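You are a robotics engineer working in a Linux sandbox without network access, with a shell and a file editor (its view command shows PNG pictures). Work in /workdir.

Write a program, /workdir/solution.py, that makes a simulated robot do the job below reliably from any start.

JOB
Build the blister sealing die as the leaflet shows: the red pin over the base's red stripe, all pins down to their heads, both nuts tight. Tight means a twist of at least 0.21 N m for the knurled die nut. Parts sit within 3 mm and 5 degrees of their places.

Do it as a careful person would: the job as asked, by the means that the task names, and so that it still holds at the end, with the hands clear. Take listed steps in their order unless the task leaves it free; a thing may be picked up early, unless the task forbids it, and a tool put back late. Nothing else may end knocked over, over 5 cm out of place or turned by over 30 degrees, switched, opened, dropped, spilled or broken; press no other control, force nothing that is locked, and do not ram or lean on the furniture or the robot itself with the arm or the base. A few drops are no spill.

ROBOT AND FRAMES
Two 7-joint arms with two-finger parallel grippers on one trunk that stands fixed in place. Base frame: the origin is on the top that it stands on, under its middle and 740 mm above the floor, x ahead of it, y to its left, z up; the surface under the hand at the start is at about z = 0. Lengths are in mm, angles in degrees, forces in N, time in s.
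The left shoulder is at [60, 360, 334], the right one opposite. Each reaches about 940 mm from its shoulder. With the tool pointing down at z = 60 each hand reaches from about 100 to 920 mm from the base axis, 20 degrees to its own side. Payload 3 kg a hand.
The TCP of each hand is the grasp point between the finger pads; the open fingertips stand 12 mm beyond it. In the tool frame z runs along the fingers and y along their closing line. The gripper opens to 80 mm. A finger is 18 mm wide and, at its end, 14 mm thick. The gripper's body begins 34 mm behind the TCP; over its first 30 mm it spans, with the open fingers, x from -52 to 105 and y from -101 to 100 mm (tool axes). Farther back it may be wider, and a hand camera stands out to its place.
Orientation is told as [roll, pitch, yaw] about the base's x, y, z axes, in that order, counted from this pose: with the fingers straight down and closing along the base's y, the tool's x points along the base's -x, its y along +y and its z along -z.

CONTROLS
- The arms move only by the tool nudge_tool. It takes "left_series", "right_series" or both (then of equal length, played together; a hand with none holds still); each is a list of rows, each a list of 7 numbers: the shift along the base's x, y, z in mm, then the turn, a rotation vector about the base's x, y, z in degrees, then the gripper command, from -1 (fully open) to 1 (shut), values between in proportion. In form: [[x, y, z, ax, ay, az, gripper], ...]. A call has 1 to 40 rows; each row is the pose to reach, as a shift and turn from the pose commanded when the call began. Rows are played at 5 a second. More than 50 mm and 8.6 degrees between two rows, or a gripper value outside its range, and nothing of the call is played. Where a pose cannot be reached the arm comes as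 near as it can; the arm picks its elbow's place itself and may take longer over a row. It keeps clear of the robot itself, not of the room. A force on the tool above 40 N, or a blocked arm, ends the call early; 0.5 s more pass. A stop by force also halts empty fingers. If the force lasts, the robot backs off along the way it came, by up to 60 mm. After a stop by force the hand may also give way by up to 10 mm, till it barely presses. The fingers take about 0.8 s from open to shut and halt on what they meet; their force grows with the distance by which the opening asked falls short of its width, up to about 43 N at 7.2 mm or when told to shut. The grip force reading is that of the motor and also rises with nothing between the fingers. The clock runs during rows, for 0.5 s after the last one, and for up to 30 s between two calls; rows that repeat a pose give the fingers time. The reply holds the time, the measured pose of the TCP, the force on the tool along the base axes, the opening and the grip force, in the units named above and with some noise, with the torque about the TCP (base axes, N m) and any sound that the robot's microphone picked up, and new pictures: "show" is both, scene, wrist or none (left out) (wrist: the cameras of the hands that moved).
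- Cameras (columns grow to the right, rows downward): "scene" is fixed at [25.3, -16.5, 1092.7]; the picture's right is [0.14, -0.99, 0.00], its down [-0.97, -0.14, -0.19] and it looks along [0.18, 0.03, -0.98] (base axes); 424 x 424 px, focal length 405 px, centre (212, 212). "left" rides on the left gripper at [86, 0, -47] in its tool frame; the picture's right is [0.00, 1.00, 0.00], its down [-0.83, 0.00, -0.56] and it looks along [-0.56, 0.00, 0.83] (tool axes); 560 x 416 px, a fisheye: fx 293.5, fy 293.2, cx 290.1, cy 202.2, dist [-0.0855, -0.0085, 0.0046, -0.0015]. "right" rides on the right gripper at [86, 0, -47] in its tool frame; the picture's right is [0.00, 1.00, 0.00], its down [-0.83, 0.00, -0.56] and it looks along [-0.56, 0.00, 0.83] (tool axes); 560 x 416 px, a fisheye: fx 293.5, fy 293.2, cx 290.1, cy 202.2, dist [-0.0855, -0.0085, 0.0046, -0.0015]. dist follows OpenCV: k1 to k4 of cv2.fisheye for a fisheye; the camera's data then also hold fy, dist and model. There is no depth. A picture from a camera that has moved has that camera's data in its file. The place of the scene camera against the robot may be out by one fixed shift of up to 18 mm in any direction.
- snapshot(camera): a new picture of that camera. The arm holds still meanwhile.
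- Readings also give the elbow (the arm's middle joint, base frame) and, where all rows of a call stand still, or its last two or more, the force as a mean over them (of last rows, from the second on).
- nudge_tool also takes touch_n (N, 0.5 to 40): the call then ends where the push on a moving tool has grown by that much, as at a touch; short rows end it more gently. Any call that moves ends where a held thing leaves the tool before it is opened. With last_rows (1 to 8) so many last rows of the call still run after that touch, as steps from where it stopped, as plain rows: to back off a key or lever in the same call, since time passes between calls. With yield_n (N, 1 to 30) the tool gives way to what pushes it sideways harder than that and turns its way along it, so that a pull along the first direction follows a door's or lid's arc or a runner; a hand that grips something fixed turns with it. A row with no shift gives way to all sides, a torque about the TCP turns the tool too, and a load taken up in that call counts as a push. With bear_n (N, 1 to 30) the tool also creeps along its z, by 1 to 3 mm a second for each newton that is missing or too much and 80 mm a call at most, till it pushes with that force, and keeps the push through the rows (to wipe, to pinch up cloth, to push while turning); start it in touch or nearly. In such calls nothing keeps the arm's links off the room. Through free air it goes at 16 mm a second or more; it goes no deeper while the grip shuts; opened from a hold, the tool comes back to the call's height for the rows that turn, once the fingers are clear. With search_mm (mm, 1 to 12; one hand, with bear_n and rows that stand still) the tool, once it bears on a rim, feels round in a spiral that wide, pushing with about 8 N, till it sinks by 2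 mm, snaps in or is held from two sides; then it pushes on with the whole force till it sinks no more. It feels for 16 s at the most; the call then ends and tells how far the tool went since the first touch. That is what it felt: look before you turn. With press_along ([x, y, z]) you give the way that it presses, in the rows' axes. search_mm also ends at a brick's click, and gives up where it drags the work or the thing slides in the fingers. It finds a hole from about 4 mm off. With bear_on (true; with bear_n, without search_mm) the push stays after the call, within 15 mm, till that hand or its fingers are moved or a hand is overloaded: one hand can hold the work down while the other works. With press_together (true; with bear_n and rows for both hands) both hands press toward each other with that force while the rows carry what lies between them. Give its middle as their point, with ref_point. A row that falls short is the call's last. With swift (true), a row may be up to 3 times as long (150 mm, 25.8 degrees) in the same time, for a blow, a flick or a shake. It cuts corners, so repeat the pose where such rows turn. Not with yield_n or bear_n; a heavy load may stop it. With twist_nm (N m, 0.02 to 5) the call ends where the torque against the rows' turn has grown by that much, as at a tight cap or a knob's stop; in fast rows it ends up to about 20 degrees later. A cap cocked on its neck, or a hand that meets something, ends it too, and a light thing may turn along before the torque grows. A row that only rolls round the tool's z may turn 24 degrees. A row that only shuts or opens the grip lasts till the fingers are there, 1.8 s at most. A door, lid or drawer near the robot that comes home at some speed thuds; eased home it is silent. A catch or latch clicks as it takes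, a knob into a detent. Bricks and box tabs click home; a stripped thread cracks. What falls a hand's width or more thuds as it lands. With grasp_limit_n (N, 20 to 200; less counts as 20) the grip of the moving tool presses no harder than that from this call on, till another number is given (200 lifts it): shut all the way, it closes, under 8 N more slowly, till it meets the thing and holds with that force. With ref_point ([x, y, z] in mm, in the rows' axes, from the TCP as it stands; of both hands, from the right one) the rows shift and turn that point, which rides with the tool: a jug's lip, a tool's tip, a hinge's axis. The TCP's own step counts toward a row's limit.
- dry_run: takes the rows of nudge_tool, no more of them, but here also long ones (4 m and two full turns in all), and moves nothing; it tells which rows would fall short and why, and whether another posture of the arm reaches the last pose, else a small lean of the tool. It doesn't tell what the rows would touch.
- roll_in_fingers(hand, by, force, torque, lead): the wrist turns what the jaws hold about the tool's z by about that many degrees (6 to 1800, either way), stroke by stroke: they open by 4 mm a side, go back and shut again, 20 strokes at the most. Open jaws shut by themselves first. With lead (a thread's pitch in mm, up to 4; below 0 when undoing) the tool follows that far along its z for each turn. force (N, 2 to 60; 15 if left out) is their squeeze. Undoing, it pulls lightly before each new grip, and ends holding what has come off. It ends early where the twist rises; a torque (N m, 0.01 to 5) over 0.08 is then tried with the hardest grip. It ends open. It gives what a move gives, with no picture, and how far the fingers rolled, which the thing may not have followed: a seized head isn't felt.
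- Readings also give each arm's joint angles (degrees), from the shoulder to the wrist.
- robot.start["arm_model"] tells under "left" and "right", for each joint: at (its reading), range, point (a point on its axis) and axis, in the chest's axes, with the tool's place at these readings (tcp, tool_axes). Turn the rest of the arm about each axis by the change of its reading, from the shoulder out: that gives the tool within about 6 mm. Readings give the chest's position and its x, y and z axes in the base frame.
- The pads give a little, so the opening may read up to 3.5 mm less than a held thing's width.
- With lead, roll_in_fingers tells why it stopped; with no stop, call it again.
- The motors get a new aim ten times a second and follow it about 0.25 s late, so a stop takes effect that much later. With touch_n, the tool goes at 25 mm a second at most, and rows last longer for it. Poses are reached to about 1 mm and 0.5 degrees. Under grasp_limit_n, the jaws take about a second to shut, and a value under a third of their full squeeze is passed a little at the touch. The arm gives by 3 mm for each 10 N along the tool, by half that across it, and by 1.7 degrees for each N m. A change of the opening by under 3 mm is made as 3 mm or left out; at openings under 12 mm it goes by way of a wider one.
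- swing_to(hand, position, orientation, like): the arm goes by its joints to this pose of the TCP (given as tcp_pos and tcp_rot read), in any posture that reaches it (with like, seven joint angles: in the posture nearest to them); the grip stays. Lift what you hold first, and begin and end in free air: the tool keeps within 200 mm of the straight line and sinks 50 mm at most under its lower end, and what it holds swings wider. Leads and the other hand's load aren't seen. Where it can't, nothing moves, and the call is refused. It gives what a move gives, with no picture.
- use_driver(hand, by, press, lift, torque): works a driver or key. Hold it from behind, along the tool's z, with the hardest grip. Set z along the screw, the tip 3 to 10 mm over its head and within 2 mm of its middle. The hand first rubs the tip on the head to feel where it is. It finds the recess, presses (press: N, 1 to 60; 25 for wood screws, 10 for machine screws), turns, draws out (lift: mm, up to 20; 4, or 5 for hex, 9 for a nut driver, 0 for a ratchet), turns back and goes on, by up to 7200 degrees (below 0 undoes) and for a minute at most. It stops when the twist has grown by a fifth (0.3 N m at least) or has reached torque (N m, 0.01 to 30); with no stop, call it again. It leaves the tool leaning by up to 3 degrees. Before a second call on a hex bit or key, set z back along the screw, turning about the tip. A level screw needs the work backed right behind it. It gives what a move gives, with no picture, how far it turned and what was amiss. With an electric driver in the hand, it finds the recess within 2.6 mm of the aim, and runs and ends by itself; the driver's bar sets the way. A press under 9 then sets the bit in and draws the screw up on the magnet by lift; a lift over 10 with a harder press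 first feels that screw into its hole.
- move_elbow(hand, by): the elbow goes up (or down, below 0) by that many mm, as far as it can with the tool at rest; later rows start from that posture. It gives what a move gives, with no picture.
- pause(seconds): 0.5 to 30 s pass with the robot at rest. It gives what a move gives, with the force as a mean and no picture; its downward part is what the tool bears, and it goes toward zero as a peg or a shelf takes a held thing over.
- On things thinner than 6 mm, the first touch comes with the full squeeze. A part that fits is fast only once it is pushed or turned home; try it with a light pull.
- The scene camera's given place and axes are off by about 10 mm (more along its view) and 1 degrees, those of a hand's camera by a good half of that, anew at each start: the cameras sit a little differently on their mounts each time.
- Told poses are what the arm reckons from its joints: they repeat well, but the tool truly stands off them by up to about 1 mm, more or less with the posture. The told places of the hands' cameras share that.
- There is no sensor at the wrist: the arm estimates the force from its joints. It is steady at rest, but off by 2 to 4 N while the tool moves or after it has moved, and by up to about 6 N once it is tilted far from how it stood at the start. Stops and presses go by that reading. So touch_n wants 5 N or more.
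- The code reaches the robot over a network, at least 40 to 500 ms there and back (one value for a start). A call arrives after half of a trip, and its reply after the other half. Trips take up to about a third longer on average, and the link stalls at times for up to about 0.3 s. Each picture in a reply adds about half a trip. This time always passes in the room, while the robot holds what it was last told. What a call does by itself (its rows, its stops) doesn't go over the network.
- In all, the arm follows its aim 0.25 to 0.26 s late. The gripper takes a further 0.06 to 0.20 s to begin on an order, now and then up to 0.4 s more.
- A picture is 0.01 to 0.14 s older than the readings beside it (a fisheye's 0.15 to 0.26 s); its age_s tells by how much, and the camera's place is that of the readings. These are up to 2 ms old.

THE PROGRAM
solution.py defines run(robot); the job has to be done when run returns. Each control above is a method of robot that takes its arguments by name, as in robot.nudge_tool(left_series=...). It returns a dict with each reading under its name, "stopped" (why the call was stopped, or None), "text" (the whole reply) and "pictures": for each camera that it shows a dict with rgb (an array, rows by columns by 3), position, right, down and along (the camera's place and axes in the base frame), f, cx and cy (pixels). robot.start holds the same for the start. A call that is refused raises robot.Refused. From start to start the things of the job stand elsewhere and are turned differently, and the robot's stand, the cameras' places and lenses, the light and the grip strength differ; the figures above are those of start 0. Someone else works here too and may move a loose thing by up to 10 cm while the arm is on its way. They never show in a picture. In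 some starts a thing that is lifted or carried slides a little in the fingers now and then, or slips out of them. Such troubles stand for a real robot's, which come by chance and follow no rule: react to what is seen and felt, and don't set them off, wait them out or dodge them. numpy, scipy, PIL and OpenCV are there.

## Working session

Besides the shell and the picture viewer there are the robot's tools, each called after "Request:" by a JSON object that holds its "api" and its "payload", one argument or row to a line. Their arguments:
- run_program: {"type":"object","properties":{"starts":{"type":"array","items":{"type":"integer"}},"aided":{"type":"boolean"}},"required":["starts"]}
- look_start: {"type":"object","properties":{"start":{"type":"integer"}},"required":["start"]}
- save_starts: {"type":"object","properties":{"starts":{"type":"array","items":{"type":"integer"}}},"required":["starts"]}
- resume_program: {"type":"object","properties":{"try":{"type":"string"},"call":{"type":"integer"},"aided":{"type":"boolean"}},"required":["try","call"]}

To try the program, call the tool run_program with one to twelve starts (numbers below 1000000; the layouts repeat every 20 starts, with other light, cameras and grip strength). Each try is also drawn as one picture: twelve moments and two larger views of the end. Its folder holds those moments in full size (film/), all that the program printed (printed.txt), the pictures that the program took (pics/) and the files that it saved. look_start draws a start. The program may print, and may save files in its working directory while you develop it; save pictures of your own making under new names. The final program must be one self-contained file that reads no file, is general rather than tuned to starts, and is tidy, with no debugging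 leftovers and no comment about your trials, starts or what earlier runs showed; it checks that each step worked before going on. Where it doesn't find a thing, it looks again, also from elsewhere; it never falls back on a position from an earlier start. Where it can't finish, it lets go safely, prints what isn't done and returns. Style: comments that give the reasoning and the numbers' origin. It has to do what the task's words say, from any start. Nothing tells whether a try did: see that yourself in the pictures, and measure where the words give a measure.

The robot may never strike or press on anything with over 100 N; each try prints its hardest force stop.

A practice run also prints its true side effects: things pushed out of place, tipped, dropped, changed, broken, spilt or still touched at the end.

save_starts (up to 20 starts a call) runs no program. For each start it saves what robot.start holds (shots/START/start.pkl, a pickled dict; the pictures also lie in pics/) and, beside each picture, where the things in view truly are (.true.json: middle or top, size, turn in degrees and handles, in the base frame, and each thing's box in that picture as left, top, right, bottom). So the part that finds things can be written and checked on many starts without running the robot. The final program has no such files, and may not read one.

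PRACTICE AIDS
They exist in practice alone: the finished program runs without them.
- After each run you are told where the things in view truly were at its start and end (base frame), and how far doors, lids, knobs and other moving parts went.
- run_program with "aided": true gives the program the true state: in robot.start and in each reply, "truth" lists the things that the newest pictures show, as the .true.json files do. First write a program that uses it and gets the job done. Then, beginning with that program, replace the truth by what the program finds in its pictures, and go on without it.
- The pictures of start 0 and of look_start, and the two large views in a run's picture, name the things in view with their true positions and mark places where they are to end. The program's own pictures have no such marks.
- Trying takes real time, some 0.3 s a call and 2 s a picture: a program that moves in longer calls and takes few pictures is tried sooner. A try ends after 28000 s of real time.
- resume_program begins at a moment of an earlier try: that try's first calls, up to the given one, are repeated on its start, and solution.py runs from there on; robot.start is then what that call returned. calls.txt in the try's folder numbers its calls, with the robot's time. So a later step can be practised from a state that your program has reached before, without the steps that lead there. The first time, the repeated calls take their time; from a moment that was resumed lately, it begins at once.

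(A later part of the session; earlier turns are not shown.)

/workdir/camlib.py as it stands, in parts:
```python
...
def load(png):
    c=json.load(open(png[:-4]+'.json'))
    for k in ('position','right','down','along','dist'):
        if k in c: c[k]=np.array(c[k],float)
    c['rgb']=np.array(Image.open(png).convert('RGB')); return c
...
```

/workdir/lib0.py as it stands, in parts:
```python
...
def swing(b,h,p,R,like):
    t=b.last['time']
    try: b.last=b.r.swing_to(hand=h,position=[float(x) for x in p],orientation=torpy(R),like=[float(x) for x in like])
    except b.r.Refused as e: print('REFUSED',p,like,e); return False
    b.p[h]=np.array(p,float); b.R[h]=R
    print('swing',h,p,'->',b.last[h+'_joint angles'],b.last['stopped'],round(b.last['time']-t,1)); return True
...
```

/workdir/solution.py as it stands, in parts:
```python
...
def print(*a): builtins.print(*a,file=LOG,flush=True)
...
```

View /workdir/v/a.png

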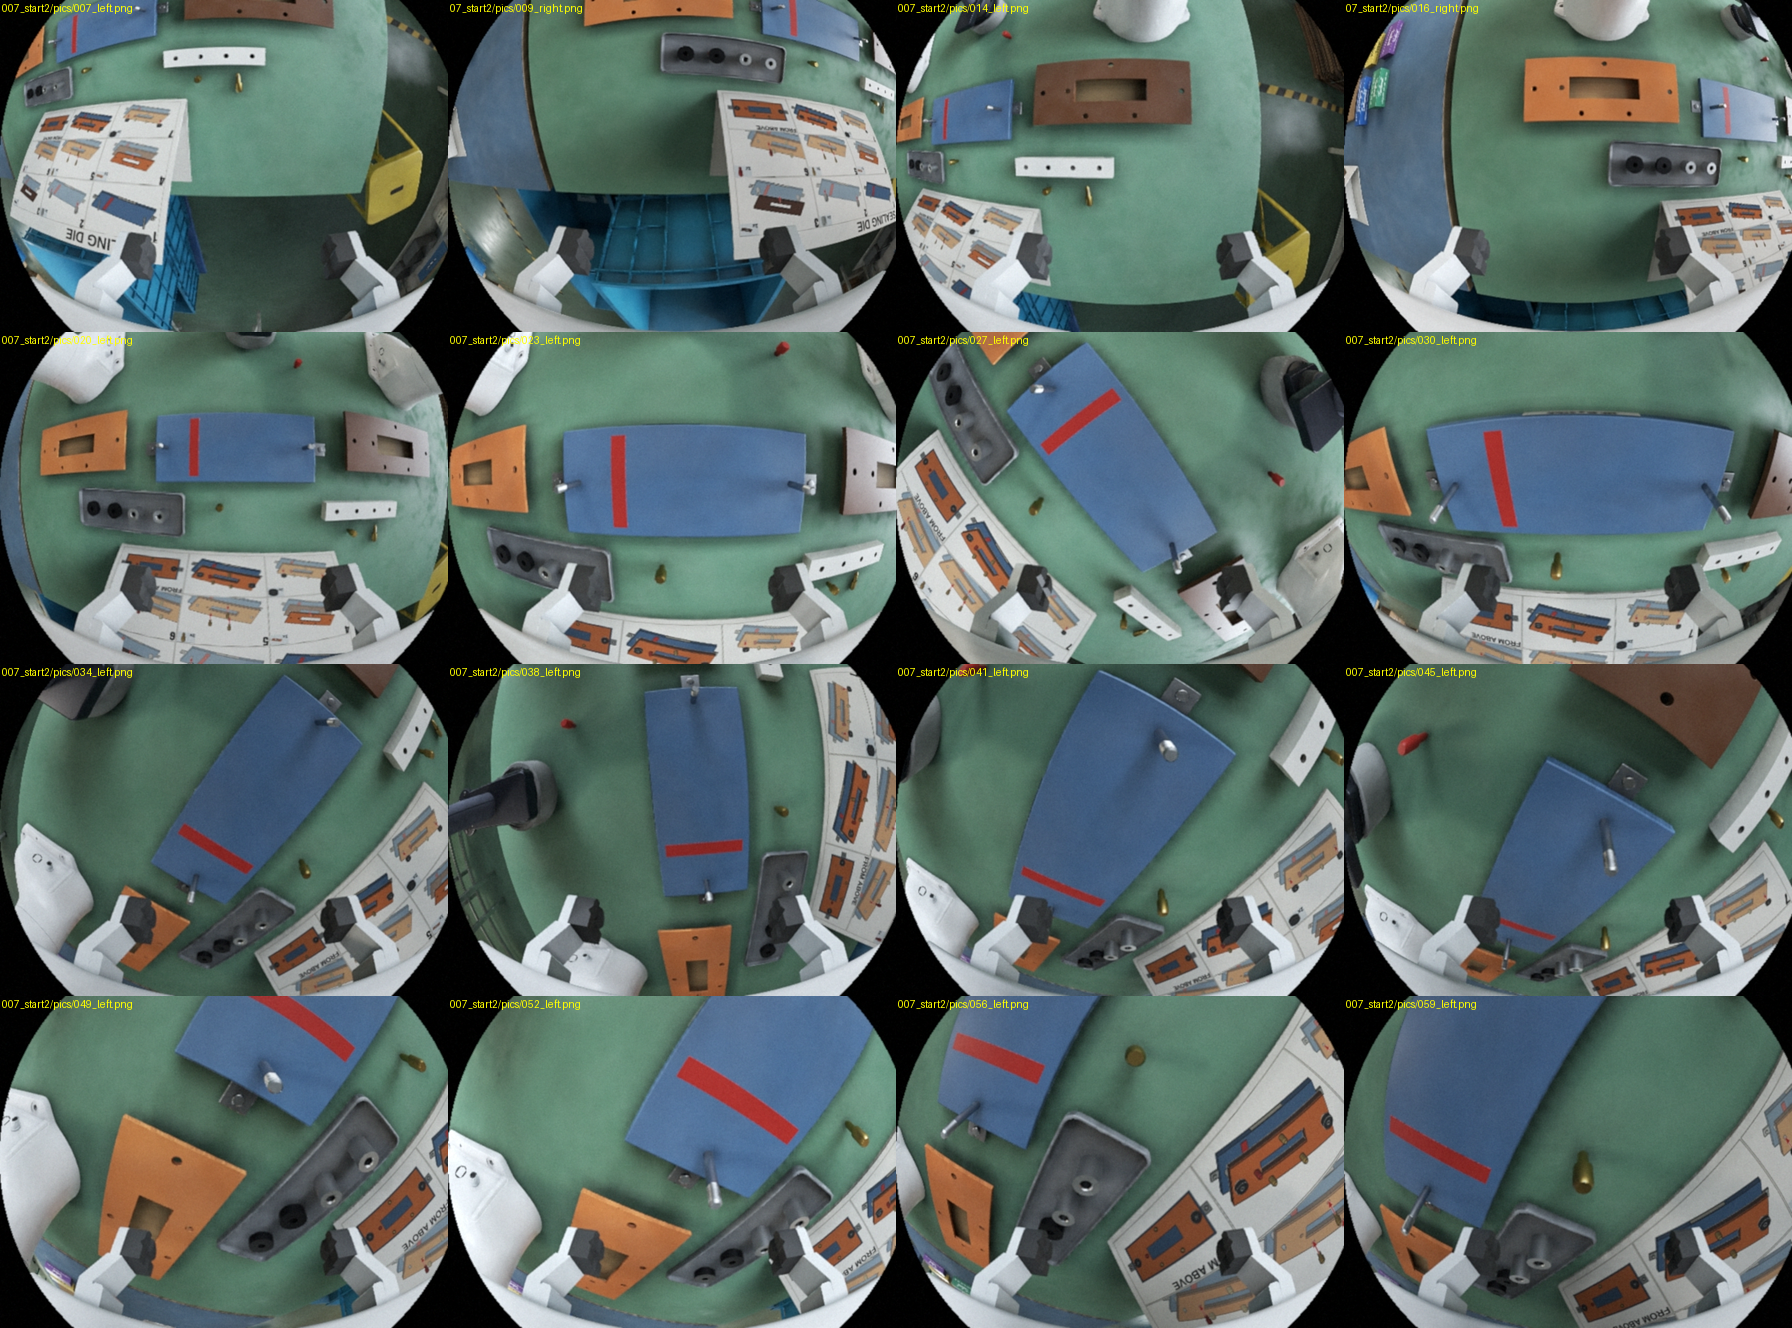

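Request:
{"api": "run_program", "payload": {
  "starts": [1,4,7,10,12,13],
  "aided": true
}}

```text
start 1: the program ran to its end; ended at 105 s after 93 calls; force stops 0; side effects: none; picture: runs/008_start1/film.png
truly, at the start (base frame, mm): brown cavity plate middle [230.0, 255.0, 21.0], turned -90.0 degrees; orange sealing gasket middle [230.0, -415.0, 19.0], turned -90.0 degrees; brass guide pin middle [312.0, 81.0, 18.0], turned 118.0 degrees; brass guide pin middle [202.0, 96.0, 18.0], turned -62.0 degrees; brass guide pin middle [419.0, 45.0, 18.0], turned -99.0 degrees; red stop pin middle [424.0, 233.0, 18.0], turned 54.0 degrees; die spacer middle [371.0, -213.0, 18.0], turned -91.0 degrees; die spacer middle [370.0, -263.0, 18.0], turned -91.0 degrees; knurled die nut middle [370.0, -313.0, 12.0], turned -91.0 degrees; knurled die nut middle [369.0, -368.0, 12.0], turned -91.0 degrees; die parts tray middle [370.0, -293.0, 6.0], turned -91.0 degrees; leaflet middle [550.0, -53.0, 133.0], turned -90.0 degrees
truly, at the end (base frame, mm): brown cavity plate middle [230.0, 255.0, 21.0], turned -90.0 degrees; orange sealing gasket middle [230.0, -415.0, 19.0], turned -90.0 degrees; brass guide pin middle [312.0, 81.0, 18.0], turned 118.0 degrees; brass guide pin middle [202.0, 96.0, 18.0], turned -62.0 degrees; brass guide pin middle [419.0, 45.0, 18.0], turned -99.0 degrees; red stop pin middle [424.0, 233.0, 18.0], turned 54.0 degrees; die spacer middle [371.0, -213.0, 18.0], turned -91.0 degrees; die spacer middle [370.0, -263.0, 18.0], turned -91.0 degrees; knurled die nut middle [370.0, -313.0, 12.0], turned -91.0 degrees; knurled die nut middle [369.0, -368.0, 12.0], turned -91.0 degrees; die parts tray middle [370.0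, -293.0, 6.0], turned -91.0 degrees

start 4: the program ran to its end; ended at 102 s after 93 calls; force stops 0; side effects: none; picture: runs/008_start4/film.png
truly, at the start (base frame, mm): brown cavity plate middle [280.0, 355.0, 21.0], turned -90.0 degrees; orange sealing gasket middle [280.0, -315.0, 19.0], turned -90.0 degrees; brass guide pin middle [407.0, 2.0, 18.0], turned -75.0 degrees; brass guide pin middle [375.0, 75.0, 18.0], turned 119.0 degrees; red stop pin middle [162.0, 232.0, 18.0], turned 31.0 degrees; die spacer middle [405.0, -211.0, 18.0], turned -89.0 degrees; die spacer middle [406.0, -261.0, 18.0], turned -89.0 degrees; knurled die nut middle [407.0, -311.0, 12.0], turned -89.0 degrees; knurled die nut middle [408.0, -366.0, 12.0], turned -89.0 degrees; leaflet middle [572.0, 106.0, 133.0], turned -78.0 degrees; die parts tray middle [406.0, -291.0, 6.0], turned -89.0 degrees
truly, at the end (base frame, mm): brown cavity plate middle [280.0, 355.0, 21.0], turned -90.0 degrees; orange sealing gasket middle [280.0, -315.0, 19.0], turned -90.0 degrees; brass guide pin middle [407.0, 2.0, 18.0], turned -75.0 degrees; brass guide pin middle [249.0, 190.0, 18.0], turned -32.0 degrees; brass guide pin middle [375.0, 75.0, 18.0], turned 119.0 degrees; red stop pin middle [162.0, 232.0, 18.0], turned 31.0 degrees; die spacer middle [405.0, -211.0, 18.0], turned -89.0 degrees; die spacer middle [406.0, -261.0, 18.0], turned -89.0 degrees; knurled die nut middle [407.0, -311.0, 12.0], turned -89.0 degrees; knurled die nut middle [408.0, -366.0, 12.0], turned -89.0 degrees; die parts tray middle [406.0, -291.0, 6.0], turned -89.0 degrees

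start 7: the program ran to its end; ended at 116 s after 93 calls; force stops 0; side effects: none; picture: runs/008_start7/film.png
truly, at the start (base frame, mm): brown cavity plate middle [280.0, 255.0, 21.0], turned -90.0 degrees; orange sealing gasket middle [280.0, -415.0, 19.0], turned -90.0 degrees; brass guide pin middle [361.0, 64.0, 18.0], turned -33.0 degrees; brass guide pin middle [470.0, 275.0, 18.0], turned 118.0 degrees; brass guide pin middle [430.0, 352.0, 18.0], turned 32.0 degrees; red stop pin middle [449.0, -44.0, 18.0], turned 48.0 degrees; die spacer middle [436.0, -161.0, 18.0], turned -100.0 degrees; die spacer middle [428.0, -210.0, 18.0], turned -100.0 degrees; knurled die nut middle [420.0, -259.0, 12.0], turned -100.0 degrees; knurled die nut middle [411.0, -314.0, 12.0], turned -100.0 degrees; leaflet middle [602.0, -78.0, 133.0], turned -89.0 degrees; die parts tray middle [423.0, -240.0, 6.0], turned -100.0 degrees
truly, at the end (base frame, mm): brown cavity plate middle [280.0, 255.0, 21.0], turned -90.0 degrees; orange sealing gasket middle [280.0, -415.0, 19.0], turned -90.0 degrees; brass guide pin middle [361.0, 64.0, 18.0], turned -33.0 degrees; brass guide pin middle [470.0, 275.0, 18.0], turned 118.0 degrees; brass guide pin middle [430.0, 352.0, 18.0], turned 32.0 degrees; red stop pin middle [449.0, -44.0, 18.0], turned 48.0 degrees; die spacer middle [436.0, -161.0, 18.0], turned -100.0 degrees; die spacer middle [428.0, -210.0, 18.0], turned -100.0 degrees; knurled die nut middle [420.0, -259.0, 12.0], turned -100.0 degrees; knurled die nut middle [411.0, -314.0, 12.0], turned -100.0 degrees; die parts tray middle [423.0, -240.0, 6.0], turned -100.0 degrees

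start 10: the program ran to its end; ended at 116 s after 107 calls; force stops 0; side effects: none; picture: runs/008_start10/film.png
truly, at the start (base frame, mm): brown cavity plate middle [230.0, 205.0, 21.0], turned -90.0 degrees; orange sealing gasket middle [230.0, -465.0, 19.0], turned -90.0 degrees; brass guide pin middle [423.0, -36.0, 18.0], turned -83.0 degrees; brass guide pin middle [356.0, -141.0, 18.0], turned 26.0 degrees; die spacer middle [380.0, -315.0, 18.0], turned -100.0 degrees; die spacer middle [371.0, -364.0, 18.0], turned -100.0 degrees; knurled die nut middle [362.0, -413.0, 12.0], turned -100.0 degrees; knurled die nut middle [352.0, -468.0, 12.0], turned -100.0 degrees; leaflet middle [544.0, -133.0, 133.0], turned -90.0 degrees; die parts tray middle [365.0, -394.0, 6.0], turned -100.0 degrees
truly, at the end (base frame, mm): brown cavity plate middle [230.0, 205.0, 21.0], turned -90.0 degrees; orange sealing gasket middle [230.0, -465.0, 19.0], turned -90.0 degrees; brass guide pin middle [423.0, -36.0, 18.0], turned -83.0 degrees; brass guide pin middle [356.0, -141.0, 18.0], turned 26.0 degrees; brass guide pin middle [174.0, -4.0, 18.0], turned -129.0 degrees; red stop pin middle [122.0, -70.0, 18.0], turned 117.0 degrees; die spacer middle [380.0, -315.0, 18.0], turned -100.0 degrees; die spacer middle [371.0, -364.0, 18.0], turned -100.0 degrees; knurled die nut middle [362.0, -413.0, 12.0], turned -100.0 degrees; knurled die nut middle [352.0, -468.0, 12.0], turned -100.0 degrees; die parts tray middle [365.0, -394.0, 6.0], turned -100.0 degrees

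start 12: the program ran to its end; ended at 106 s after 93 calls; force stops 0; side effects: none; picture: runs/008_start12/film.png
truly, at the start (base frame, mm): brown cavity plate middle [230.0, 205.0, 21.0], turned -90.0 degrees; orange sealing gasket middle [230.0, -465.0, 19.0], turned -90.0 degrees; brass guide pin middle [313.0, -58.0, 16.0], turned 13.0 degrees; brass guide pin middle [502.0, 119.0, 18.0], turned -78.0 degrees; brass guide pin middle [406.0, -24.0, 18.0], turned -177.0 degrees; red stop pin middle [464.0, 144.0, 18.0], turned -153.0 degrees; die spacer middle [383.0, -220.0, 18.0], turned -93.0 degrees; die spacer middle [380.0, -270.0, 18.0], turned -93.0 degrees; knurled die nut middle [378.0, -319.0, 12.0], turned -93.0 degrees; knurled die nut middle [375.0, -374.0, 12.0], turned -93.0 degrees; leaflet middle [565.0, -182.0, 133.0], turned -91.0 degrees; die parts tray middle [379.0, -300.0, 6.0], turned -93.0 degrees
truly, at the end (base frame, mm): brown cavity plate middle [230.0, 205.0, 21.0], turned -90.0 degrees; orange sealing gasket middle [230.0, -465.0, 19.0], turned -90.0 degrees; brass guide pin middle [313.0, -58.0, 16.0], turned 13.0 degrees; brass guide pin middle [502.0, 119.0, 18.0], turned -78.0 degrees; brass guide pin middle [406.0, -24.0, 18.0], turned -177.0 degrees; red stop pin middle [464.0, 144.0, 18.0], turned -153.0 degrees; die spacer middle [383.0, -220.0, 18.0], turned -93.0 degrees; die spacer middle [380.0, -270.0, 18.0], turned -93.0 degrees; knurled die nut middle [378.0, -319.0, 12.0], turned -93.0 degrees; knurled die nut middle [375.0, -374.0, 12.0], turned -93.0 degrees; die parts tray middle [379.0, -300.0, 6.0], turned -93.0 degrees; leaflet middle [565.0, -182.0, 133.0], turned -91.0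 degrees

start 13: the program ran to its end; ended at 123 s after 107 calls; force stops 0; side effects: none; picture: runs/008_start13/film.png
truly, at the start (base frame, mm): brown cavity plate middle [230.0, 205.0, 21.0], turned -90.0 degrees; orange sealing gasket middle [230.0, -465.0, 19.0], turned -90.0 degrees; brass guide pin middle [161.0, -44.0, 18.0], turned 82.0 degrees; brass guide pin middle [409.0, 89.0, 18.0], turned -36.0 degrees; brass guide pin middle [392.0, -206.0, 18.0], turned 141.0 degrees; red stop pin middle [314.0, 73.0, 18.0], turned -118.0 degrees; die spacer middle [363.0, -336.0, 18.0], turned -94.0 degrees; die spacer middle [359.0, -385.0, 18.0], turned -94.0 degrees; knurled die nut middle [355.0, -435.0, 12.0], turned -94.0 degrees; knurled die nut middle [351.0, -490.0, 12.0], turned -94.0 degrees; leaflet middle [530.0, -152.0, 133.0], turned -87.0 degrees; die parts tray middle [357.0, -415.0, 6.0], turned -94.0 degrees
truly, at the end (base frame, mm): brown cavity plate middle [230.0, 205.0, 21.0], turned -90.0 degrees; orange sealing gasket middle [230.0, -465.0, 19.0], turned -90.0 degrees; brass guide pin middle [161.0, -44.0, 18.0], turned 82.0 degrees; brass guide pin middle [409.0, 89.0, 18.0], turned -36.0 degrees; brass guide pin middle [392.0, -206.0, 18.0], turned 141.0 degrees; red stop pin middle [314.0, 73.0, 18.0], turned -118.0 degrees; die spacer middle [363.0, -336.0, 18.0], turned -94.0 degrees; die spacer middle [359.0, -385.0, 18.0], turned -94.0 degrees; knurled die nut middle [355.0, -435.0, 12.0], turned -94.0 degrees; knurled die nut middle [351.0, -490.0, 12.0], turned -94.0 degrees; die parts tray middle [357.0, -415.0, 6.0], turned -94.0 degrees; leaflet middle [530.0, -152.0, 133.0], turned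 -87.0 degrees
```

```bash
cd /workdir; mkdir -p src; cat > src/10_geom.py <<'EOF'
# ------------------------------------------------------------------ geometry

UP = np.array([0.0, 0.0, 1.0])
TOOL_DOWN = np.diag([-1.0, 1.0, -1.0])     # the tool's axes at roll = pitch = yaw = 0


def vec(*parts):
    return np.hstack(parts).astype(float)


def unit(v):
    v = np.asarray(v, float)
    return v / np.maximum(np.linalg.norm(v, axis=-1, keepdims=True), 1e-9)


def length(v):
    return float(np.linalg.norm(v))


def turn(axis, degrees):
    return Rotation.from_rotvec(unit(axis) * np.radians(degrees)).as_matrix()


def turn_between(a, b):
    """Rotation vector (degrees, base axes) that takes orientation a to orientation b."""
    return Rotation.from_matrix(b @ a.T).as_rotvec(degrees=True)


def angle(a, b):
    return float(np.degrees(np.arccos(np.clip(unit(a) @ unit(b), -1, 1))))


def shortest_turn(a, b):
    """The smallest rotation that takes direction a to direction b."""
    axis = np.cross(a, b)
    if length(axis) < 1e-6:
        axis = np.cross(a, [0.3, 0.9, 0.1])
    return turn(axis, angle(a, b))


def tool(yaw=0.0, pitch=0.0, roll=0.0):
    return Rotation.from_euler("xyz", [roll, pitch, yaw], degrees=True).as_matrix() @ TOOL_DOWN


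def bearing(v):
    return float(np.degrees(np.arctan2(v[1], v[0])))


class Pose:
    """A rigid placement: position p and axes R."""

    def __init__(self, p, R=None):
        self.p = np.array(p, float)
        self.R = np.eye(3) if R is None else np.array(R, float)

    def __matmul__(self, other):
        return Pose(self.R @ other.p + self.p, self.R @ other.R)

    def inverse(self):
        return Pose(-self.R.T @ self.p, self.R.T)

    def apply(self, points):
        return np.asarray(points, float) @ self.R.T + self.p

    def local(self, points):
        return (np.asarray(points, float) - self.p) @ self.R

    def shifted(self, shift):
        return Pose(self.p + shift, self.R)

    def raised(self, dz):
        return self.shifted(dz * UP)

    def nudged(self, six):
        """Shifted by six[:3] and turned about its own origin by six[3:] (degrees, base axes)."""
        return Pose(self.p + six[:3], Rotation.from_rotvec(six[3:], degrees=True).as_matrix() @ self.R)

    @property
    def axis(self):
        return self.R[:, 2]

    @property
    def tilt(self):
        return angle(self.axis, UP)


def box_corners(low, high):
    return np.array(list(itertools.product(*zip(low, high))), float)


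EOF
cat > src/00_head.py <<'EOF'
import itertools

import cv2
import numpy as np
from scipy import ndimage
from scipy.spatial.transform import Rotation

EOF
cat > src/20_view.py <<'EOF'
# ------------------------------------------------------------------ pictures

TIP = 12.5          # the fingertips beyond the TCP (12 by the data sheet, plus the pads' rim)


class View:
    """A hand camera's picture, with the camera's place corrected by its hand's calibration."""

    def __init__(self, picture, tool_pose, opening, mount_error):
        self.rgb = np.asarray(picture["rgb"])
        self.image = cv2.GaussianBlur(self.rgb.astype(np.float32), (0, 0), 0.6)
        axes = np.column_stack([picture["right"], picture["down"], picture["along"]])
        self.told = Pose(picture["position"], Rotation.from_matrix(axes).as_matrix())
        self.focal = vec(picture["f"], picture.get("fy", picture["f"]))
        self.centre = vec(picture["cx"], picture["cy"])
        self.dist = np.asarray(picture["dist"], float)
        self.tool, self.opening = tool_pose, opening
        self.correct(mount_error)

    def correct(self, mount_error):
        self.camera = self.told @ Pose(np.zeros(3)).nudged(mount_error)
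        self._free = None

    def _bend(self, theta):
        k, t2 = self.dist, theta * theta
        return 1 + t2 * (k[0] + t2 * (k[1] + t2 * (k[2] + t2 * k[3])))

    def project(self, points, camera=None):
        d = (camera or self.camera).local(points)
        r = np.hypot(d[..., 0], d[..., 1]) + 1e-9
        theta = np.minimum(np.arctan2(r, d[..., 2]), 1.45)     # past the lens's rim in any case
        return d[..., :2] * (theta * self._bend(theta) / r)[..., None] * self.focal + self.centre

    def rays(self, pixels):
        d = (np.asarray(pixels, float) - self.centre) / self.focal
        bent = np.linalg.norm(d, axis=-1, keepdims=True) + 1e-9
        theta = bent
        for _ in range(12):
            theta = np.minimum(bent / self._bend(theta), 1.45)
        return np.concatenate([d / bent * np.sin(theta), np.cos(theta)], -1) @ self.camera.R.T

    def on_level(self, pixels, z):
        """Where the pixels' rays meet the level plane at height z."""
        rays = self.rays(pixels)
        return self.camera.p + rays * ((z - self.camera.p[2]) / np.minimum(rays[..., 2:], -0.02))

    @property
    def free(self):
        """Mask of the pixels that show the room: not the lens's dark rim, the palm or the fingers."""
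        if self._free is None:
            mask = np.zeros(self.rgb.shape[:2], np.uint8)
            cv2.circle(mask, tuple(int(c) for c in self.centre), int(0.94 * self.focal[0]), 1, -1)
            palm = np.array([[24, y, -33] for y in range(-110, 111, 10)], float)
            edge = self.project(self.tool.apply(palm))
            cv2.fillPoly(mask, [np.int32(np.vstack([edge, [[900, 900], [-300, 900]]]))], 0)
            for side in (-1, 1):
                y = self.opening / 2
                for low, high in (((-10, y - 0.5, -9), (10, y + 15.5, TIP + 1)),
                                  ((-12, y + 5, -36), (12, y + 29, -7))):
                    corners = self.project(self.tool.apply(box_corners(low, high) * [1, side, 1]))
                    cv2.fillConvexPoly(mask, cv2.convexHull(np.int32(corners)), 0)
            self._free = cv2.erode(mask, np.ones((5, 5), np.uint8), borderValue=0)
        return self._free

    def sees(self, pixels):
        return sample(self.free, pixels, cv2.INTER_NEAREST) > 0

    def plan(self, low, high, z, step):
        """The level plane at height z seen from straight above: colours, validity, coordinates."""
        x, y = np.meshgrid(np.arange(low[0], high[0], step), np.arange(low[1], high[1], step), indexing="ij")
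        points = np.dstack([x, y, np.full_like(x, z, dtype=float)])
        pixels = self.project(points)
        return sample(self.image, pixels), self.sees(pixels), points


def sample(image, pixels, mode=cv2.INTER_LINEAR):
    """The image's values at an array of (column, row) places; zero outside."""
    pixels = np.asarray(pixels, np.float32)
    flat = pixels.reshape(-1, 2)
    padded = np.vstack([flat, np.zeros((1000 - len(flat) % 1000, 2), np.float32)])    # remap limits the sides
    values = cv2.remap(image, padded.reshape(-1, 1000, 2), None, mode)
    return values.reshape(len(padded), -1)[:len(flat)].reshape(pixels.shape[:-1] + image.shape[2:])


def edge_strength(view, pixels, normals, offsets):
    """Colour change per pixel across each outline point, at even offsets along its normal."""
    step = offsets[1] - offsets[0]
    span = np.r_[offsets[0] - step, offsets, offsets[-1] + step]
    along = normals[:, ::-1] * [1, -1]
    line = pixels[:, None] + normals[:, None] * span[None, :, None]
    colour = sum(sample(view.image, line + s * along[:, None]) for s in (-0.8, 0, 0.8)) / 3
    return np.linalg.norm(colour[:, 2:] - colour[:, :-2], axis=2) / (2 * step)


def outline_in(view, shape, pose):
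    """The shape's outline points that are in view: points (shape's frame), pixels, normals."""
    points, tangents = shape.outline(pose.local(view.camera.p))
    pixels = view.project(pose.apply(points))
    along = unit(view.project(pose.apply(points + 0.2 * tangents)) - pixels)
    seen = view.sees(pixels)
    return points[seen], pixels[seen], (along[:, ::-1] * [1, -1])[seen]


def match_edges(view, shape, pose, reach):
    """For each outline point, the best colour edge within reach pixels across it."""
    points, pixels, normals = outline_in(view, shape, pose)
    offsets = np.arange(-reach - 0.5, reach + 0.6, 0.5)
    strength = edge_strength(view, pixels, normals, offsets)
    inner = strength[:, 1:-1]
    peak = (inner >= strength[:, :-2]) & (inner > strength[:, 2:])
    # The root keeps a glint nearby from outbidding a fainter edge at the expected place.
    merit = peak * np.sqrt(inner) * np.exp(-0.5 * (offsets[1:-1] / (0.8 * reach)) ** 2)
    best = merit.argmax(1) + 1
    rows = np.arange(len(points))
    before, top, after = (strength[rows, best + k] for k in (-1, 0, 1))
    shift = offsets[best] + 0.25 * (before - after) / np.minimum(before - 2 * top + after, -1e-6)
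    weight = (merit.max(1, initial=0) > 0) * np.clip((top - 2.0) / 8.0, 0, 1)     # grain gives about 2
    return points, pixels + normals * np.clip(shift, -reach, reach)[:, None], normals, weight


def robust_solve(residuals, start, spread, weight, scale):
    """Gauss-Newton with Cauchy weights; spread is each unknown's prior about zero (0 holds it)."""
    x, free = np.array(start, float), np.flatnonzero(spread)
    for _ in range(3):
        r = residuals(x)
        J = np.column_stack([(residuals(x + 0.01 * np.eye(len(x))[i]) - r) / 0.01 for i in free])
        # Neighbouring outline points err together, so each counts as good to a whole pixel.
        w = weight / (1 + (r / scale) ** 2)
        prior = 1 / spread[free] ** 2
        x[free] -= np.linalg.solve(J.T @ (J * w[:, None]) + np.diag(prior), J.T @ (w * r) + prior * x[free])
    return x


def refine(views, shape, pose, spread, reaches=(4, 2.5, 1.5, 1.5)):
    """Fit the shape's outline to the views; gives the pose and the share of it that lies on edges."""
    spread, x = np.array(spread, float), np.zeros(6)
    for reach in reaches:
        matches = [match_edges(v, shape, pose.nudged(x), reach) for v in views]
        weight = np.concatenate([m[3] for m in matches])
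        if len(weight) < 12:
            return pose, 0.0

        def residuals(six):
            moved = pose.nudged(six)
            return np.concatenate([((v.project(moved.apply(points)) - target) * normals).sum(1)
                                   for v, (points, target, normals, _) in zip(views, matches)])

        x = robust_solve(residuals, x, spread, weight, 0.3 * reach)
    return pose.nudged(x), float(np.mean(np.sqrt(weight) * (np.abs(residuals(x)) < 0.8)))


EOF
cat > src/30_shapes.py <<'EOF'
# ------------------------------------------------------------------ the parts' shapes
# Plates and base: x runs along the part toward the red pin's end, y across, z = 0 on the top face.

def rectangle(half_x, half_y, centre=(0, 0), step=4.0):
    """Points round a rectangle, clear of its corners, and their outward normals."""
    points, normals = [], []
    for n in ((1, 0), (-1, 0), (0, 1), (0, -1)):
        out, run = (half_x, half_y) if n[0] else (half_y, half_x)
        for s in np.linspace(2 - run, run - 2, max(2, int(2 * run / step))):
            points.append(vec(centre, 0) + out * vec(n, 0) + s * vec(-n[1], n[0], 0))
            normals.append(vec(n, 0))
    return np.array(points), np.array(normals)


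def circle(count):
    a = np.arange(count) * 2 * np.pi / count
    return np.column_stack([np.cos(a), np.sin(a), np.zeros(count)])


class Slab:
    """A flat part, known by the edges of its top face."""

    def __init__(self, rims, prints=()):
        self.points = np.vstack([p for p, _ in rims + list(prints)])
        self.normals = np.vstack([n for _, n in rims + list(prints)])
        self.printed = np.arange(len(self.points)) >= sum(len(p) for p, _ in rims)

    def outline(self, eye):
        # Where the wall below a rim shows, rim and wall are alike in colour; those rims are left out.
        keep = self.printed | ((unit(eye - self.points) * self.normals).sum(1) < 0.03)
        return self.points[keep], np.cross(UP, self.normals[keep])


EOF
cat > dev.py <<'EOF'
import glob,pickle,sys,time
from PIL import Image
for f in sorted(glob.glob('/workdir/src/*.py')): exec(compile(open(f).read(),f,'exec'))
np.set_printoptions(suppress=True,linewidth=200,precision=2)
DATA=sorted(glob.glob('/workdir/runs/00[78]_start*/data.pkl'),key=lambda s:int(s.split('start')[1].split('/')[0]))
def loadset(f):
    L=pickle.load(open(f,'rb'))
    for e in L: e['v']=View(e['pic'],Pose(e['pos'],tool(e['rot'][2],e['rot'][1],e['rot'][0])),e['width'],np.zeros(6))
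    T={}
    for e in L:
        for t in e['truth']: T[(t['name'],round(t['centre'][0]/20),round(t['centre'][1]/20))]=t
    return L,list(T.values())
def draw(v,items,scale=2,crop=None,mask=False):
    im=v.rgb.copy()
    if mask: im[v.free==0]//=2
    im=cv2.resize(im,None,fx=scale,fy=scale,interpolation=cv2.INTER_CUBIC)
    allp=[]
    for shape,pose in items:
        p,px,n=outline_in(v,shape,pose); allp.append(px)
        for u in px: cv2.circle(im,tuple(np.int32(((u+.5)*scale-.5)*8)),8,(255,0,255),-1,cv2.LINE_AA,3)
    if crop:
        c=np.vstack(allp); c=(c.mean(0) if len(c) else np.array([280,200]))*scale
        im=cv2.getRectSubPix(im,(crop,crop),(float(int(c[0])),float(int(c[1]))))
    return im
def grid(ims,cols,out='/workdir/v/a.png'):
    h=max(i.shape[0] for i in ims); w=max(i.shape[1] for i in ims); rows=(len(ims)+cols-1)//cols
    W=np.zeros((h*rows,w*cols,3),np.uint8)
    for k,i in enumerate(ims): W[k//cols*h:k//cols*h+i.shape[0],k%cols*w:k%cols*w+i.shape[1]]=np.clip(i,0,255)
    Image.fromarray(W).save(out)
EOF
cat > t2.py <<'EOF'
exec(open('dev.py').read())
from scipy.optimize import least_squares
def base(d): return Slab([rectangle(d[0],d[1])],[rectangle(d[3],d[4],(d[2],0))])
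for f in DATA:
    L,T=loadset(f); pl=[t for t in T if 'cavity' in t['name']][0]
    P0=Pose([pl['centre'][0],pl['centre'][1]-335,12],turn(UP,-90))
    for h in ('left','right'):
        V=[e['v'] for e in L if e['hand']==h and e['tag'] in('cal','stud')]
        x=np.zeros(6+4+5+3); d0=np.array([142,62,72,7,52.])
        for reach in (14,8,4,2,1.5):
            pose=P0.nudged(np.r_[x[6:9],0,0,x[9]]); S=base(d0+x[10:15])
            M=[]
            for v in V:
                v.correct(x[:6]); M.append(match_edges(v,S,pose,reach))
            dcur=d0+x[10:15]
            def res(x,split=False):
                pose=P0.nudged(np.r_[x[6:9],0,0,x[9]]); d=d0+x[10:15]; out=[]
                for v,(p,t,n,w) in zip(V,M):
                    st=(np.abs(p[:,1])<dcur[1]-.1)&(np.abs(p[:,0])<dcur[0]-.1); q=p.copy()
                    q[~st]*=[d[0]/dcur[0],d[1]/dcur[1],1]; q[st]=(p[st]-[dcur[2],0,0])*[d[3]/dcur[3],d[4]/dcur[4],1]+[d[2],0,0]
                    px=v.project(pose.apply(q),v.told@Pose([0,0,0]).nudged(x[:6]))
                    px=(px-v.centre)*(1+x[15]/100)+v.centre+x[16:18]
                    out.append(((px-t)*n).sum(1)*np.sqrt(w))
                if split: return out
                return np.concatenate(out+[x[15:]*(1 if reach<3 and len(sys.argv)>1 else 1000)*.3])
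            x=least_squares(res,x,loss='cauchy',f_scale=.3*reach,max_nfev=10).x
        print(f[-18:-9],h[0],'cam',x[:6],'base',x[6:10],'dims',d0+x[10:15],'int',x[15:],'res',np.array([np.median(np.abs(r)) for r in res(x,True)]))
EOF
python3 t2.py; python3 t2.py 1 | head -8
```

```text
07_start0 l cam [ 3.16  2.69  1.76 -0.08  0.04  0.49] base [13.23  0.53  1.35 -0.05] dims [139.21  65.04  70.88   7.9   53.63] int [-0.  0. -0.] res [0.18 0.09 0.15 0.16 0.18 0.14 0.2  0.15 0.15]
07_start0 r cam [ 0.09  0.12 -4.15 -0.75 -0.06 -0.27] base [14.14  0.83  1.    0.06] dims [139.2   64.77  70.8    7.95  54.21] int [0. 0. 0.] res [0.22 0.11 0.17 0.14 0.23 0.11 0.15]
08_start1 l cam [-0.45 -1.84 -0.59 -0.3   0.34  0.37] base [14.36  0.37  0.98 -0.02] dims [139.14  63.77  70.75   7.89  54.91] int [0. 0. 0.] res [0.12 0.12 0.14 0.19 0.17 0.16 0.25 0.09 0.09]
08_start1 r cam [-2.21 -0.52 -0.27 -0.51  0.95 -2.45] base [ 9.24  1.63 -0.77  2.42] dims [137.35  68.26  69.98   7.76  48.51] int [-0.  0.  0.] res [0.19 0.11 0.56 0.16 0.14 0.07 0.11]
07_start2 l cam [ 9.3  -6.48 11.18 -0.34 -2.12  0.78] base [  7.09   3.95 -10.14  -1.39] dims [139.1   66.08  71.06   7.82  51.32] int [ 0. -0.  0.] res [0.13 0.2  0.   0.13 0.04 0.06 0.02 0.11 0.05]
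07_start2 r cam [ 1.02  0.95  0.01 -0.7   0.56  0.29] base [14.2   0.32  0.3   0.33] dims [139.13  64.93  70.8    7.83  53.65] int [ 0.  0. -0.] res [0.21 0.15 0.13 0.13 0.2  0.02 0.04]
08_start4 l cam [ 3.27  1.9   8.26 -0.29  0.16  0.56] base [15.06  0.98  0.86  0.02] dims [139.21  63.17  70.88   7.92  54.77] int [-0.  0.  0.] res [0.17 0.16 0.16 0.11 0.17 0.12 0.12 0.2  0.12]
08_start4 r cam [ 4.38 -5.25  5.71 -0.45 -0.14 -0.33] base [ 0.27  0.87 -3.39  0.65] dims [139.24  62.19  70.87   7.91  48.15] int [ 0. -0.  0.] res [0.05 0.05 0.09 0.07 0.06 0.   0.  ]
08_start7 l cam [-2.55 -3.16 10.89 -0.   -0.02 -0.17] base [ 6.19  0.84  1.   -0.05] dims [139.2   56.57  70.67   7.91  45.29] int [-0.  0. -0.] res [0.03 0.05 0.01 0.05 0.05 0.05 0.03 0.11 0.04]
08_start7 r cam [ 1.44 -1.14 -3.51  0.02  0.08  0.37] base [ 7.69  0.17  1.36 -0.08] dims [139.04  62.8   70.54   7.93  53.42] int [-0.  0. -0.] res [0.04 0.03 0.04 0.06 0.09 0.   0.  ]
8_start10 l cam [  7.19 -15.73  21.91  -0.62  -0.98  -0.72] base [  3.82  10.82 -18.4   -0.01] dims [141.33  59.84  76.69  -0.    50.5 ] int [-0.  0. -0.] res [0.28 0.17 0.11 0.   0.   0.   0.   0.05 0.  ]
8_start10 r cam [ 1.93 -3.39  5.83 -0.3  -0.54  0.3 ] base [ 8.09 -0.13  0.14 -0.16] dims [139.47  61.5   70.54   7.93  48.68] int [ 0.  0. -0.] res [0.05 0.08 0.05 0.07 0.07 0.   0.  ]
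8_start12 l cam [-0.2  -1.07  2.78 -0.58  0.27 -0.23] base [8.01 1.39 0.59 0.07] dims [139.17  61.4   70.77   7.89  48.05] int [-0.  0. -0.] res [0.1  0.1  0.17 0.07 0.13 0.06 0.05 0.11 0.07]
8_start12 r cam [-3.77  1.84 -3.57  0.42  1.33 -2.69] base [12.02  3.03 10.67  2.78] dims [136.55  63.18  69.2    7.78  54.8 ] int [ 0.  0. -0.] res [0.   0.13 0.21 0.21 0.3  0.01 0.  ]
8_start13 l cam [-0.55 -5.66  3.16 -0.48  0.32  0.24] base [2.31 0.22 0.57 0.03] dims [139.28  67.14  70.67   7.9   42.86] int [-0.  0. -0.] res [0.   0.   0.01 0.   0.   0.   0.   0.02 0.  ]
8_start13 r cam [ 3.32  2.31 -7.63  0.26 -1.04 -0.46] base [ 8.72  0.31  0.66 -0.01] dims [139.43  70.06  70.63   7.94  49.02] int [ 0.  0. -0.] res [0.09 0.16 0.12 0.12 0.15 0.1  0.28]
07_start0 l cam [ 3.27  2.79  2.07 -0.01  0.17  0.49] base [13.15  0.53  1.41 -0.04] dims [139.23  65.17  70.86   7.92  53.54] int [-0.15  0.68 -0.25] res [0.19 0.11 0.15 0.12 0.16 0.13 0.23 0.13 0.13]
07_start0 r cam [ 0.2   0.12 -4.95 -0.83  0.03 -0.26] base [14.12  0.83  1.09  0.07] dims [139.16  64.77  70.77   7.94  54.18] int [0.24 0.5  0.35] res [0.2  0.12 0.19 0.15 0.24 0.1  0.15]
08_start1 l cam [-0.42 -1.96 -0.89 -0.32  0.42  0.37] base [14.35  0.4   0.81 -0.03] dims [139.12  63.79  70.73   7.89  54.93] int [0.18 0.37 0.09] res [0.11 0.11 0.14 0.16 0.18 0.16 0.22 0.08 0.09]
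08_start1 r cam [-0.38  1.34  3.59 -0.8   1.69 -2.97] base [10.18  0.92 -1.04  2.95] dims [139.98  69.14  69.51   7.78  48.95] int [-0.55  2.41  1.26] res [0.15 0.   0.24 0.11 0.12 0.04 0.02]
07_start2 l cam [11.13 -6.57 11.57 -1.6  -2.23  0.43] base [  6.76   4.42 -10.16  -1.09] dims [138.94  65.52  71.12   7.66  50.9 ] int [ 0.25 -0.3   1.46] res [0. 0. 0. 0. 0. 0. 0. 0. 0.]
07_start2 r cam [ 0.44  2.28  1.92 -0.49  0.1   0.7 ] base [14.88 -0.04  0.41 -0.12] dims [139.69  64.85  70.95   7.89  55.25] int [-1.45 -2.83  0.47] res [0.11 0.07 0.16 0.19 0.05 0.02 0.2 ]
08_start4 l cam [ 3.31  2.06  8.53 -0.26  0.33  0.57] base [14.83  0.97  0.96  0.01] dims [139.25  63.46  70.87   7.92  54.97] int [-0.17  0.78  0.01] res [0.13 0.15 0.12 0.11 0.17 0.11 0.13 0.18 0.13]
08_start4 r cam [ 4.42 -6.15  5.5  -0.53 -0.35 -0.45] base [-0.36  0.77 -4.17  0.78] dims [139.06  61.82  70.9    7.88  47.86] int [ 0.34 -0.86 -0.13] res [0.06 0.06 0.03 0.06 0.07 0.04 0.  ]
```

```bash
cd /workdir; sed -i "s/P0=Pose(\[pl\['centre'\]\[0\],/P0=Pose([pl['centre'][0]+15,/; s/d0=np.array(\[142,62,72,7,52.\])/d0=np.array([139.2,64,71,8,54.])/; s/for reach in (14,8,4,2,1.5)/for reach in (16,10,6,4,2,1.5)/" t2.py; sed -i "s/x\[15:\]\*(1 if reach<3 and len(sys.argv)>1 else 1000)\*.3\]/x[15:]*(1 if reach<3 and len(sys.argv)>1 else 1000)*.3,x[10:15]*(30 if reach>5 else 0)]/" t2.py;  python3 t2.py | cut -c4-; python3 t2.py 1 | cut -c4- | sed 's/res.*//; s/dims.*int/int/'
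```

```text
start0 l cam [ 3.28  2.67  1.87 -0.07  0.03  0.48] base [ 4.11  0.55  1.2  -0.06] dims [139.22  59.23  70.87   7.91  50.01] int [-0.  0. -0.] res [0.23 0.13 0.14 0.17 0.26 0.17 0.25 0.18 0.18]
start0 r cam [-0.84 -0.42 -3.35 -0.81  0.12 -0.19] base [ 4.63  0.86  0.4  -0.02] dims [139.04  59.17  70.86   7.92  49.9 ] int [-0.  0.  0.] res [0.15 0.11 0.24 0.17 0.23 0.23 0.27]
start1 l cam [-0.53 -1.86 -0.62 -0.3   0.37  0.38] base [ 4.01  0.39  0.98 -0.06] dims [139.17  59.16  70.76   7.88  49.98] int [0. 0. 0.] res [0.19 0.13 0.17 0.19 0.22 0.2  0.25 0.12 0.2 ]
start1 r cam [-0.02  1.4  -4.18 -0.27  0.14 -0.14] base [ 4.77  1.12 -0.16 -0.12] dims [139.    59.15  70.71   7.88  49.85] int [-0.  0. -0.] res [0.25 0.17 0.19 0.16 0.21 0.1  0.25]
start2 l cam [-2.05 -0.24 -0.58 -0.25 -0.59 -0.32] base [ 3.88  1.16  1.63 -0.01] dims [139.23  59.22  70.72   7.87  50.25] int [ 0.  0. -0.] res [0.18 0.19 0.14 0.2  0.28 0.23 0.2  0.08 0.18]
start2 r cam [ 2.11  1.35 -0.76 -0.67  0.29  0.66] base [ 5.06  0.28  0.47 -0.15] dims [139.52  59.33  70.9    7.87  49.88] int [ 0.  0. -0.] res [0.19 0.21 0.29 0.17 0.22 0.12 0.27]
start4 l cam [ 3.13  2.    8.1  -0.27  0.19  0.57] base [ 4.05  0.99  0.97 -0.01] dims [139.23  59.22  70.91   7.92  50.24] int [-0.  0. -0.] res [0.16 0.18 0.19 0.12 0.2  0.15 0.13 0.24 0.19]
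start4 r cam [ 4.59 -3.12  3.17 -0.28 -0.17  0.25] base [ 4.49  1.33 -0.46 -0.02] dims [139.16  59.27  70.92   7.88  49.96] int [ 0.  0. -0.] res [0.22 0.13 0.19 0.22 0.17 0.19 0.38]
start7 l cam [-2.41 -2.47 10.33  0.07 -0.07 -0.25] base [5.6  0.74 1.64 0.01] dims [139.21  59.41  70.65   7.91  49.98] int [-0.  0. -0.] res [0.17 0.15 0.2  0.18 0.25 0.17 0.25 0.32 0.18]
start7 r cam [ 1.1  -0.81 -3.39  0.1   0.17  0.25] base [5.33 0.22 1.04 0.06] dims [139.17  59.42  70.64   7.92  50.01] int [-0.  0. -0.] res [0.15 0.12 0.21 0.18 0.19 0.09 0.23]
tart10 l cam [-7.91  4.87  8.95 -0.19 -0.2  -0.55] base [ 4.84 -0.41  1.45  0.06] dims [138.89  59.32  70.54   7.95  49.9 ] int [ 0.  0. -0.] res [0.22 0.14 0.2  0.14 0.2  0.18 0.25 0.17 0.18]
tart10 r cam [ 1.15 -2.99  5.87 -0.25 -0.34  0.17] base [ 4.   -0.01  0.5   0.05] dims [139.28  59.53  70.53   7.91  49.87] int [-0.  0. -0.] res [0.14 0.15 0.23 0.15 0.19 0.11 0.35]
tart12 l cam [ 0.01 -1.11  2.89 -0.57  0.25 -0.26] base [ 4.49  1.44  0.43 -0.02] dims [139.19  59.06  70.75   7.89  49.89] int [-0.  0. -0.] res [0.18 0.17 0.21 0.16 0.21 0.19 0.2  0.17 0.18]
tart12 r cam [-3.07 -3.8   1.87  0.08  0.37 -0.35] base [ 4.72  1.41 -0.03 -0.01] dims [138.95  58.98  70.71   7.89  49.74] int [-0.  0.  0.] res [0.25 0.13 0.15 0.16 0.21 0.16 0.34]
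tart13 l cam [-0.56 -5.51  3.06 -0.46  0.33  0.16] base [4.13 0.28 0.76 0.03] dims [139.21  59.37  70.69   7.9   49.97] int [-0.  0. -0.] res [0.17 0.14 0.23 0.15 0.18 0.21 0.17 0.13 0.19]
tart13 r cam [ 3.29  2.11 -7.45  0.23 -1.02 -0.47] base [ 4.25  0.35  0.48 -0.03] dims [139.4   59.5   70.64   7.93  49.98] int [ 0.  0. -0.] res [0.14 0.19 0.17 0.16 0.17 0.11 0.39]
start0 l cam [3.16 2.56 2.43 0.01 0.33 0.5 ] base [ 4.09  0.52  1.18 -0.06] int [-0.2   1.15 -0.47] 
start0 r cam [-0.79 -0.18 -3.23 -0.96  0.2  -0.18] base [ 4.65  0.82  0.42 -0.03] int [-0.1   0.47  0.89] 
start1 l cam [-0.68 -1.98 -0.89 -0.28  0.7   0.42] base [ 3.94  0.38  0.83 -0.08] int [ 0.12  1.36 -0.14] 
start1 r cam [ 0.06  1.42 -4.03 -0.36  0.47 -0.12] base [ 4.81  1.08 -0.13 -0.12] int [-0.1   1.59  0.36] 
start2 l cam [-2.09 -0.36 -1.03 -0.18 -0.5  -0.32] base [ 3.88  1.15  1.48 -0.01] int [ 0.22  0.36 -0.45] 
start2 r cam [ 2.15  2.41  0.31 -0.31 -0.09  0.63] base [ 5.24 -0.15  0.92 -0.1 ] int [-1.25 -2.26 -0.76] 
start4 l cam [ 3.16  2.03  8.36 -0.21  0.38  0.58] base [ 4.04  0.97  0.99 -0.01] int [-0.12  0.87 -0.29] 
start4 r cam [ 4.78 -3.28  2.88 -0.28  0.05  0.26] base [ 4.51  1.22 -0.59 -0.02] int [ 0.01  1.15 -0.22] 
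start7 l cam [-2.14 -3.02  8.56  0.08  0.16 -0.23] base [ 5.49  0.43  1.85 -0.01] int [ 0.59  1.13 -0.54] 
start7 r cam [ 1.17 -0.83 -3.36  0.16  0.28  0.27] base [5.33 0.18 1.02 0.05] int [-0.04  0.59 -0.32] 
tart10 l cam [-7.91  4.79  8.68 -0.06 -0.17 -0.56] base [ 4.83 -0.44  1.35  0.07] int [ 0.13  0.17 -0.65] 
tart10 r cam [ 1.18 -3.01  5.75 -0.21 -0.31  0.17] base [ 4.01 -0.02  0.53  0.06] int [ 0.03  0.2  -0.22] 
tart12 l cam [ 0.03 -1.11  2.81 -0.4   0.37 -0.27] base [ 4.49  1.42  0.42 -0.01] int [ 0.03  0.57 -0.84] 
tart12 r cam [-3.16 -3.58  3.69  0.16  0.43 -0.3 ] base [ 4.67  1.36 -0.33 -0.08] int [-0.02  0.05 -0.05] 
tart13 l cam [-0.48 -5.34  3.22 -0.38  0.46  0.15] base [4.15 0.23 0.88 0.03] int [-0.13  0.7  -0.27] 
tart13 r cam [ 3.    2.73 -8.46  0.35 -1.26 -0.5 ] base [ 4.28 -0.14  1.02  0.01] int [-0.4  -1.71 -0.1 ] 
```

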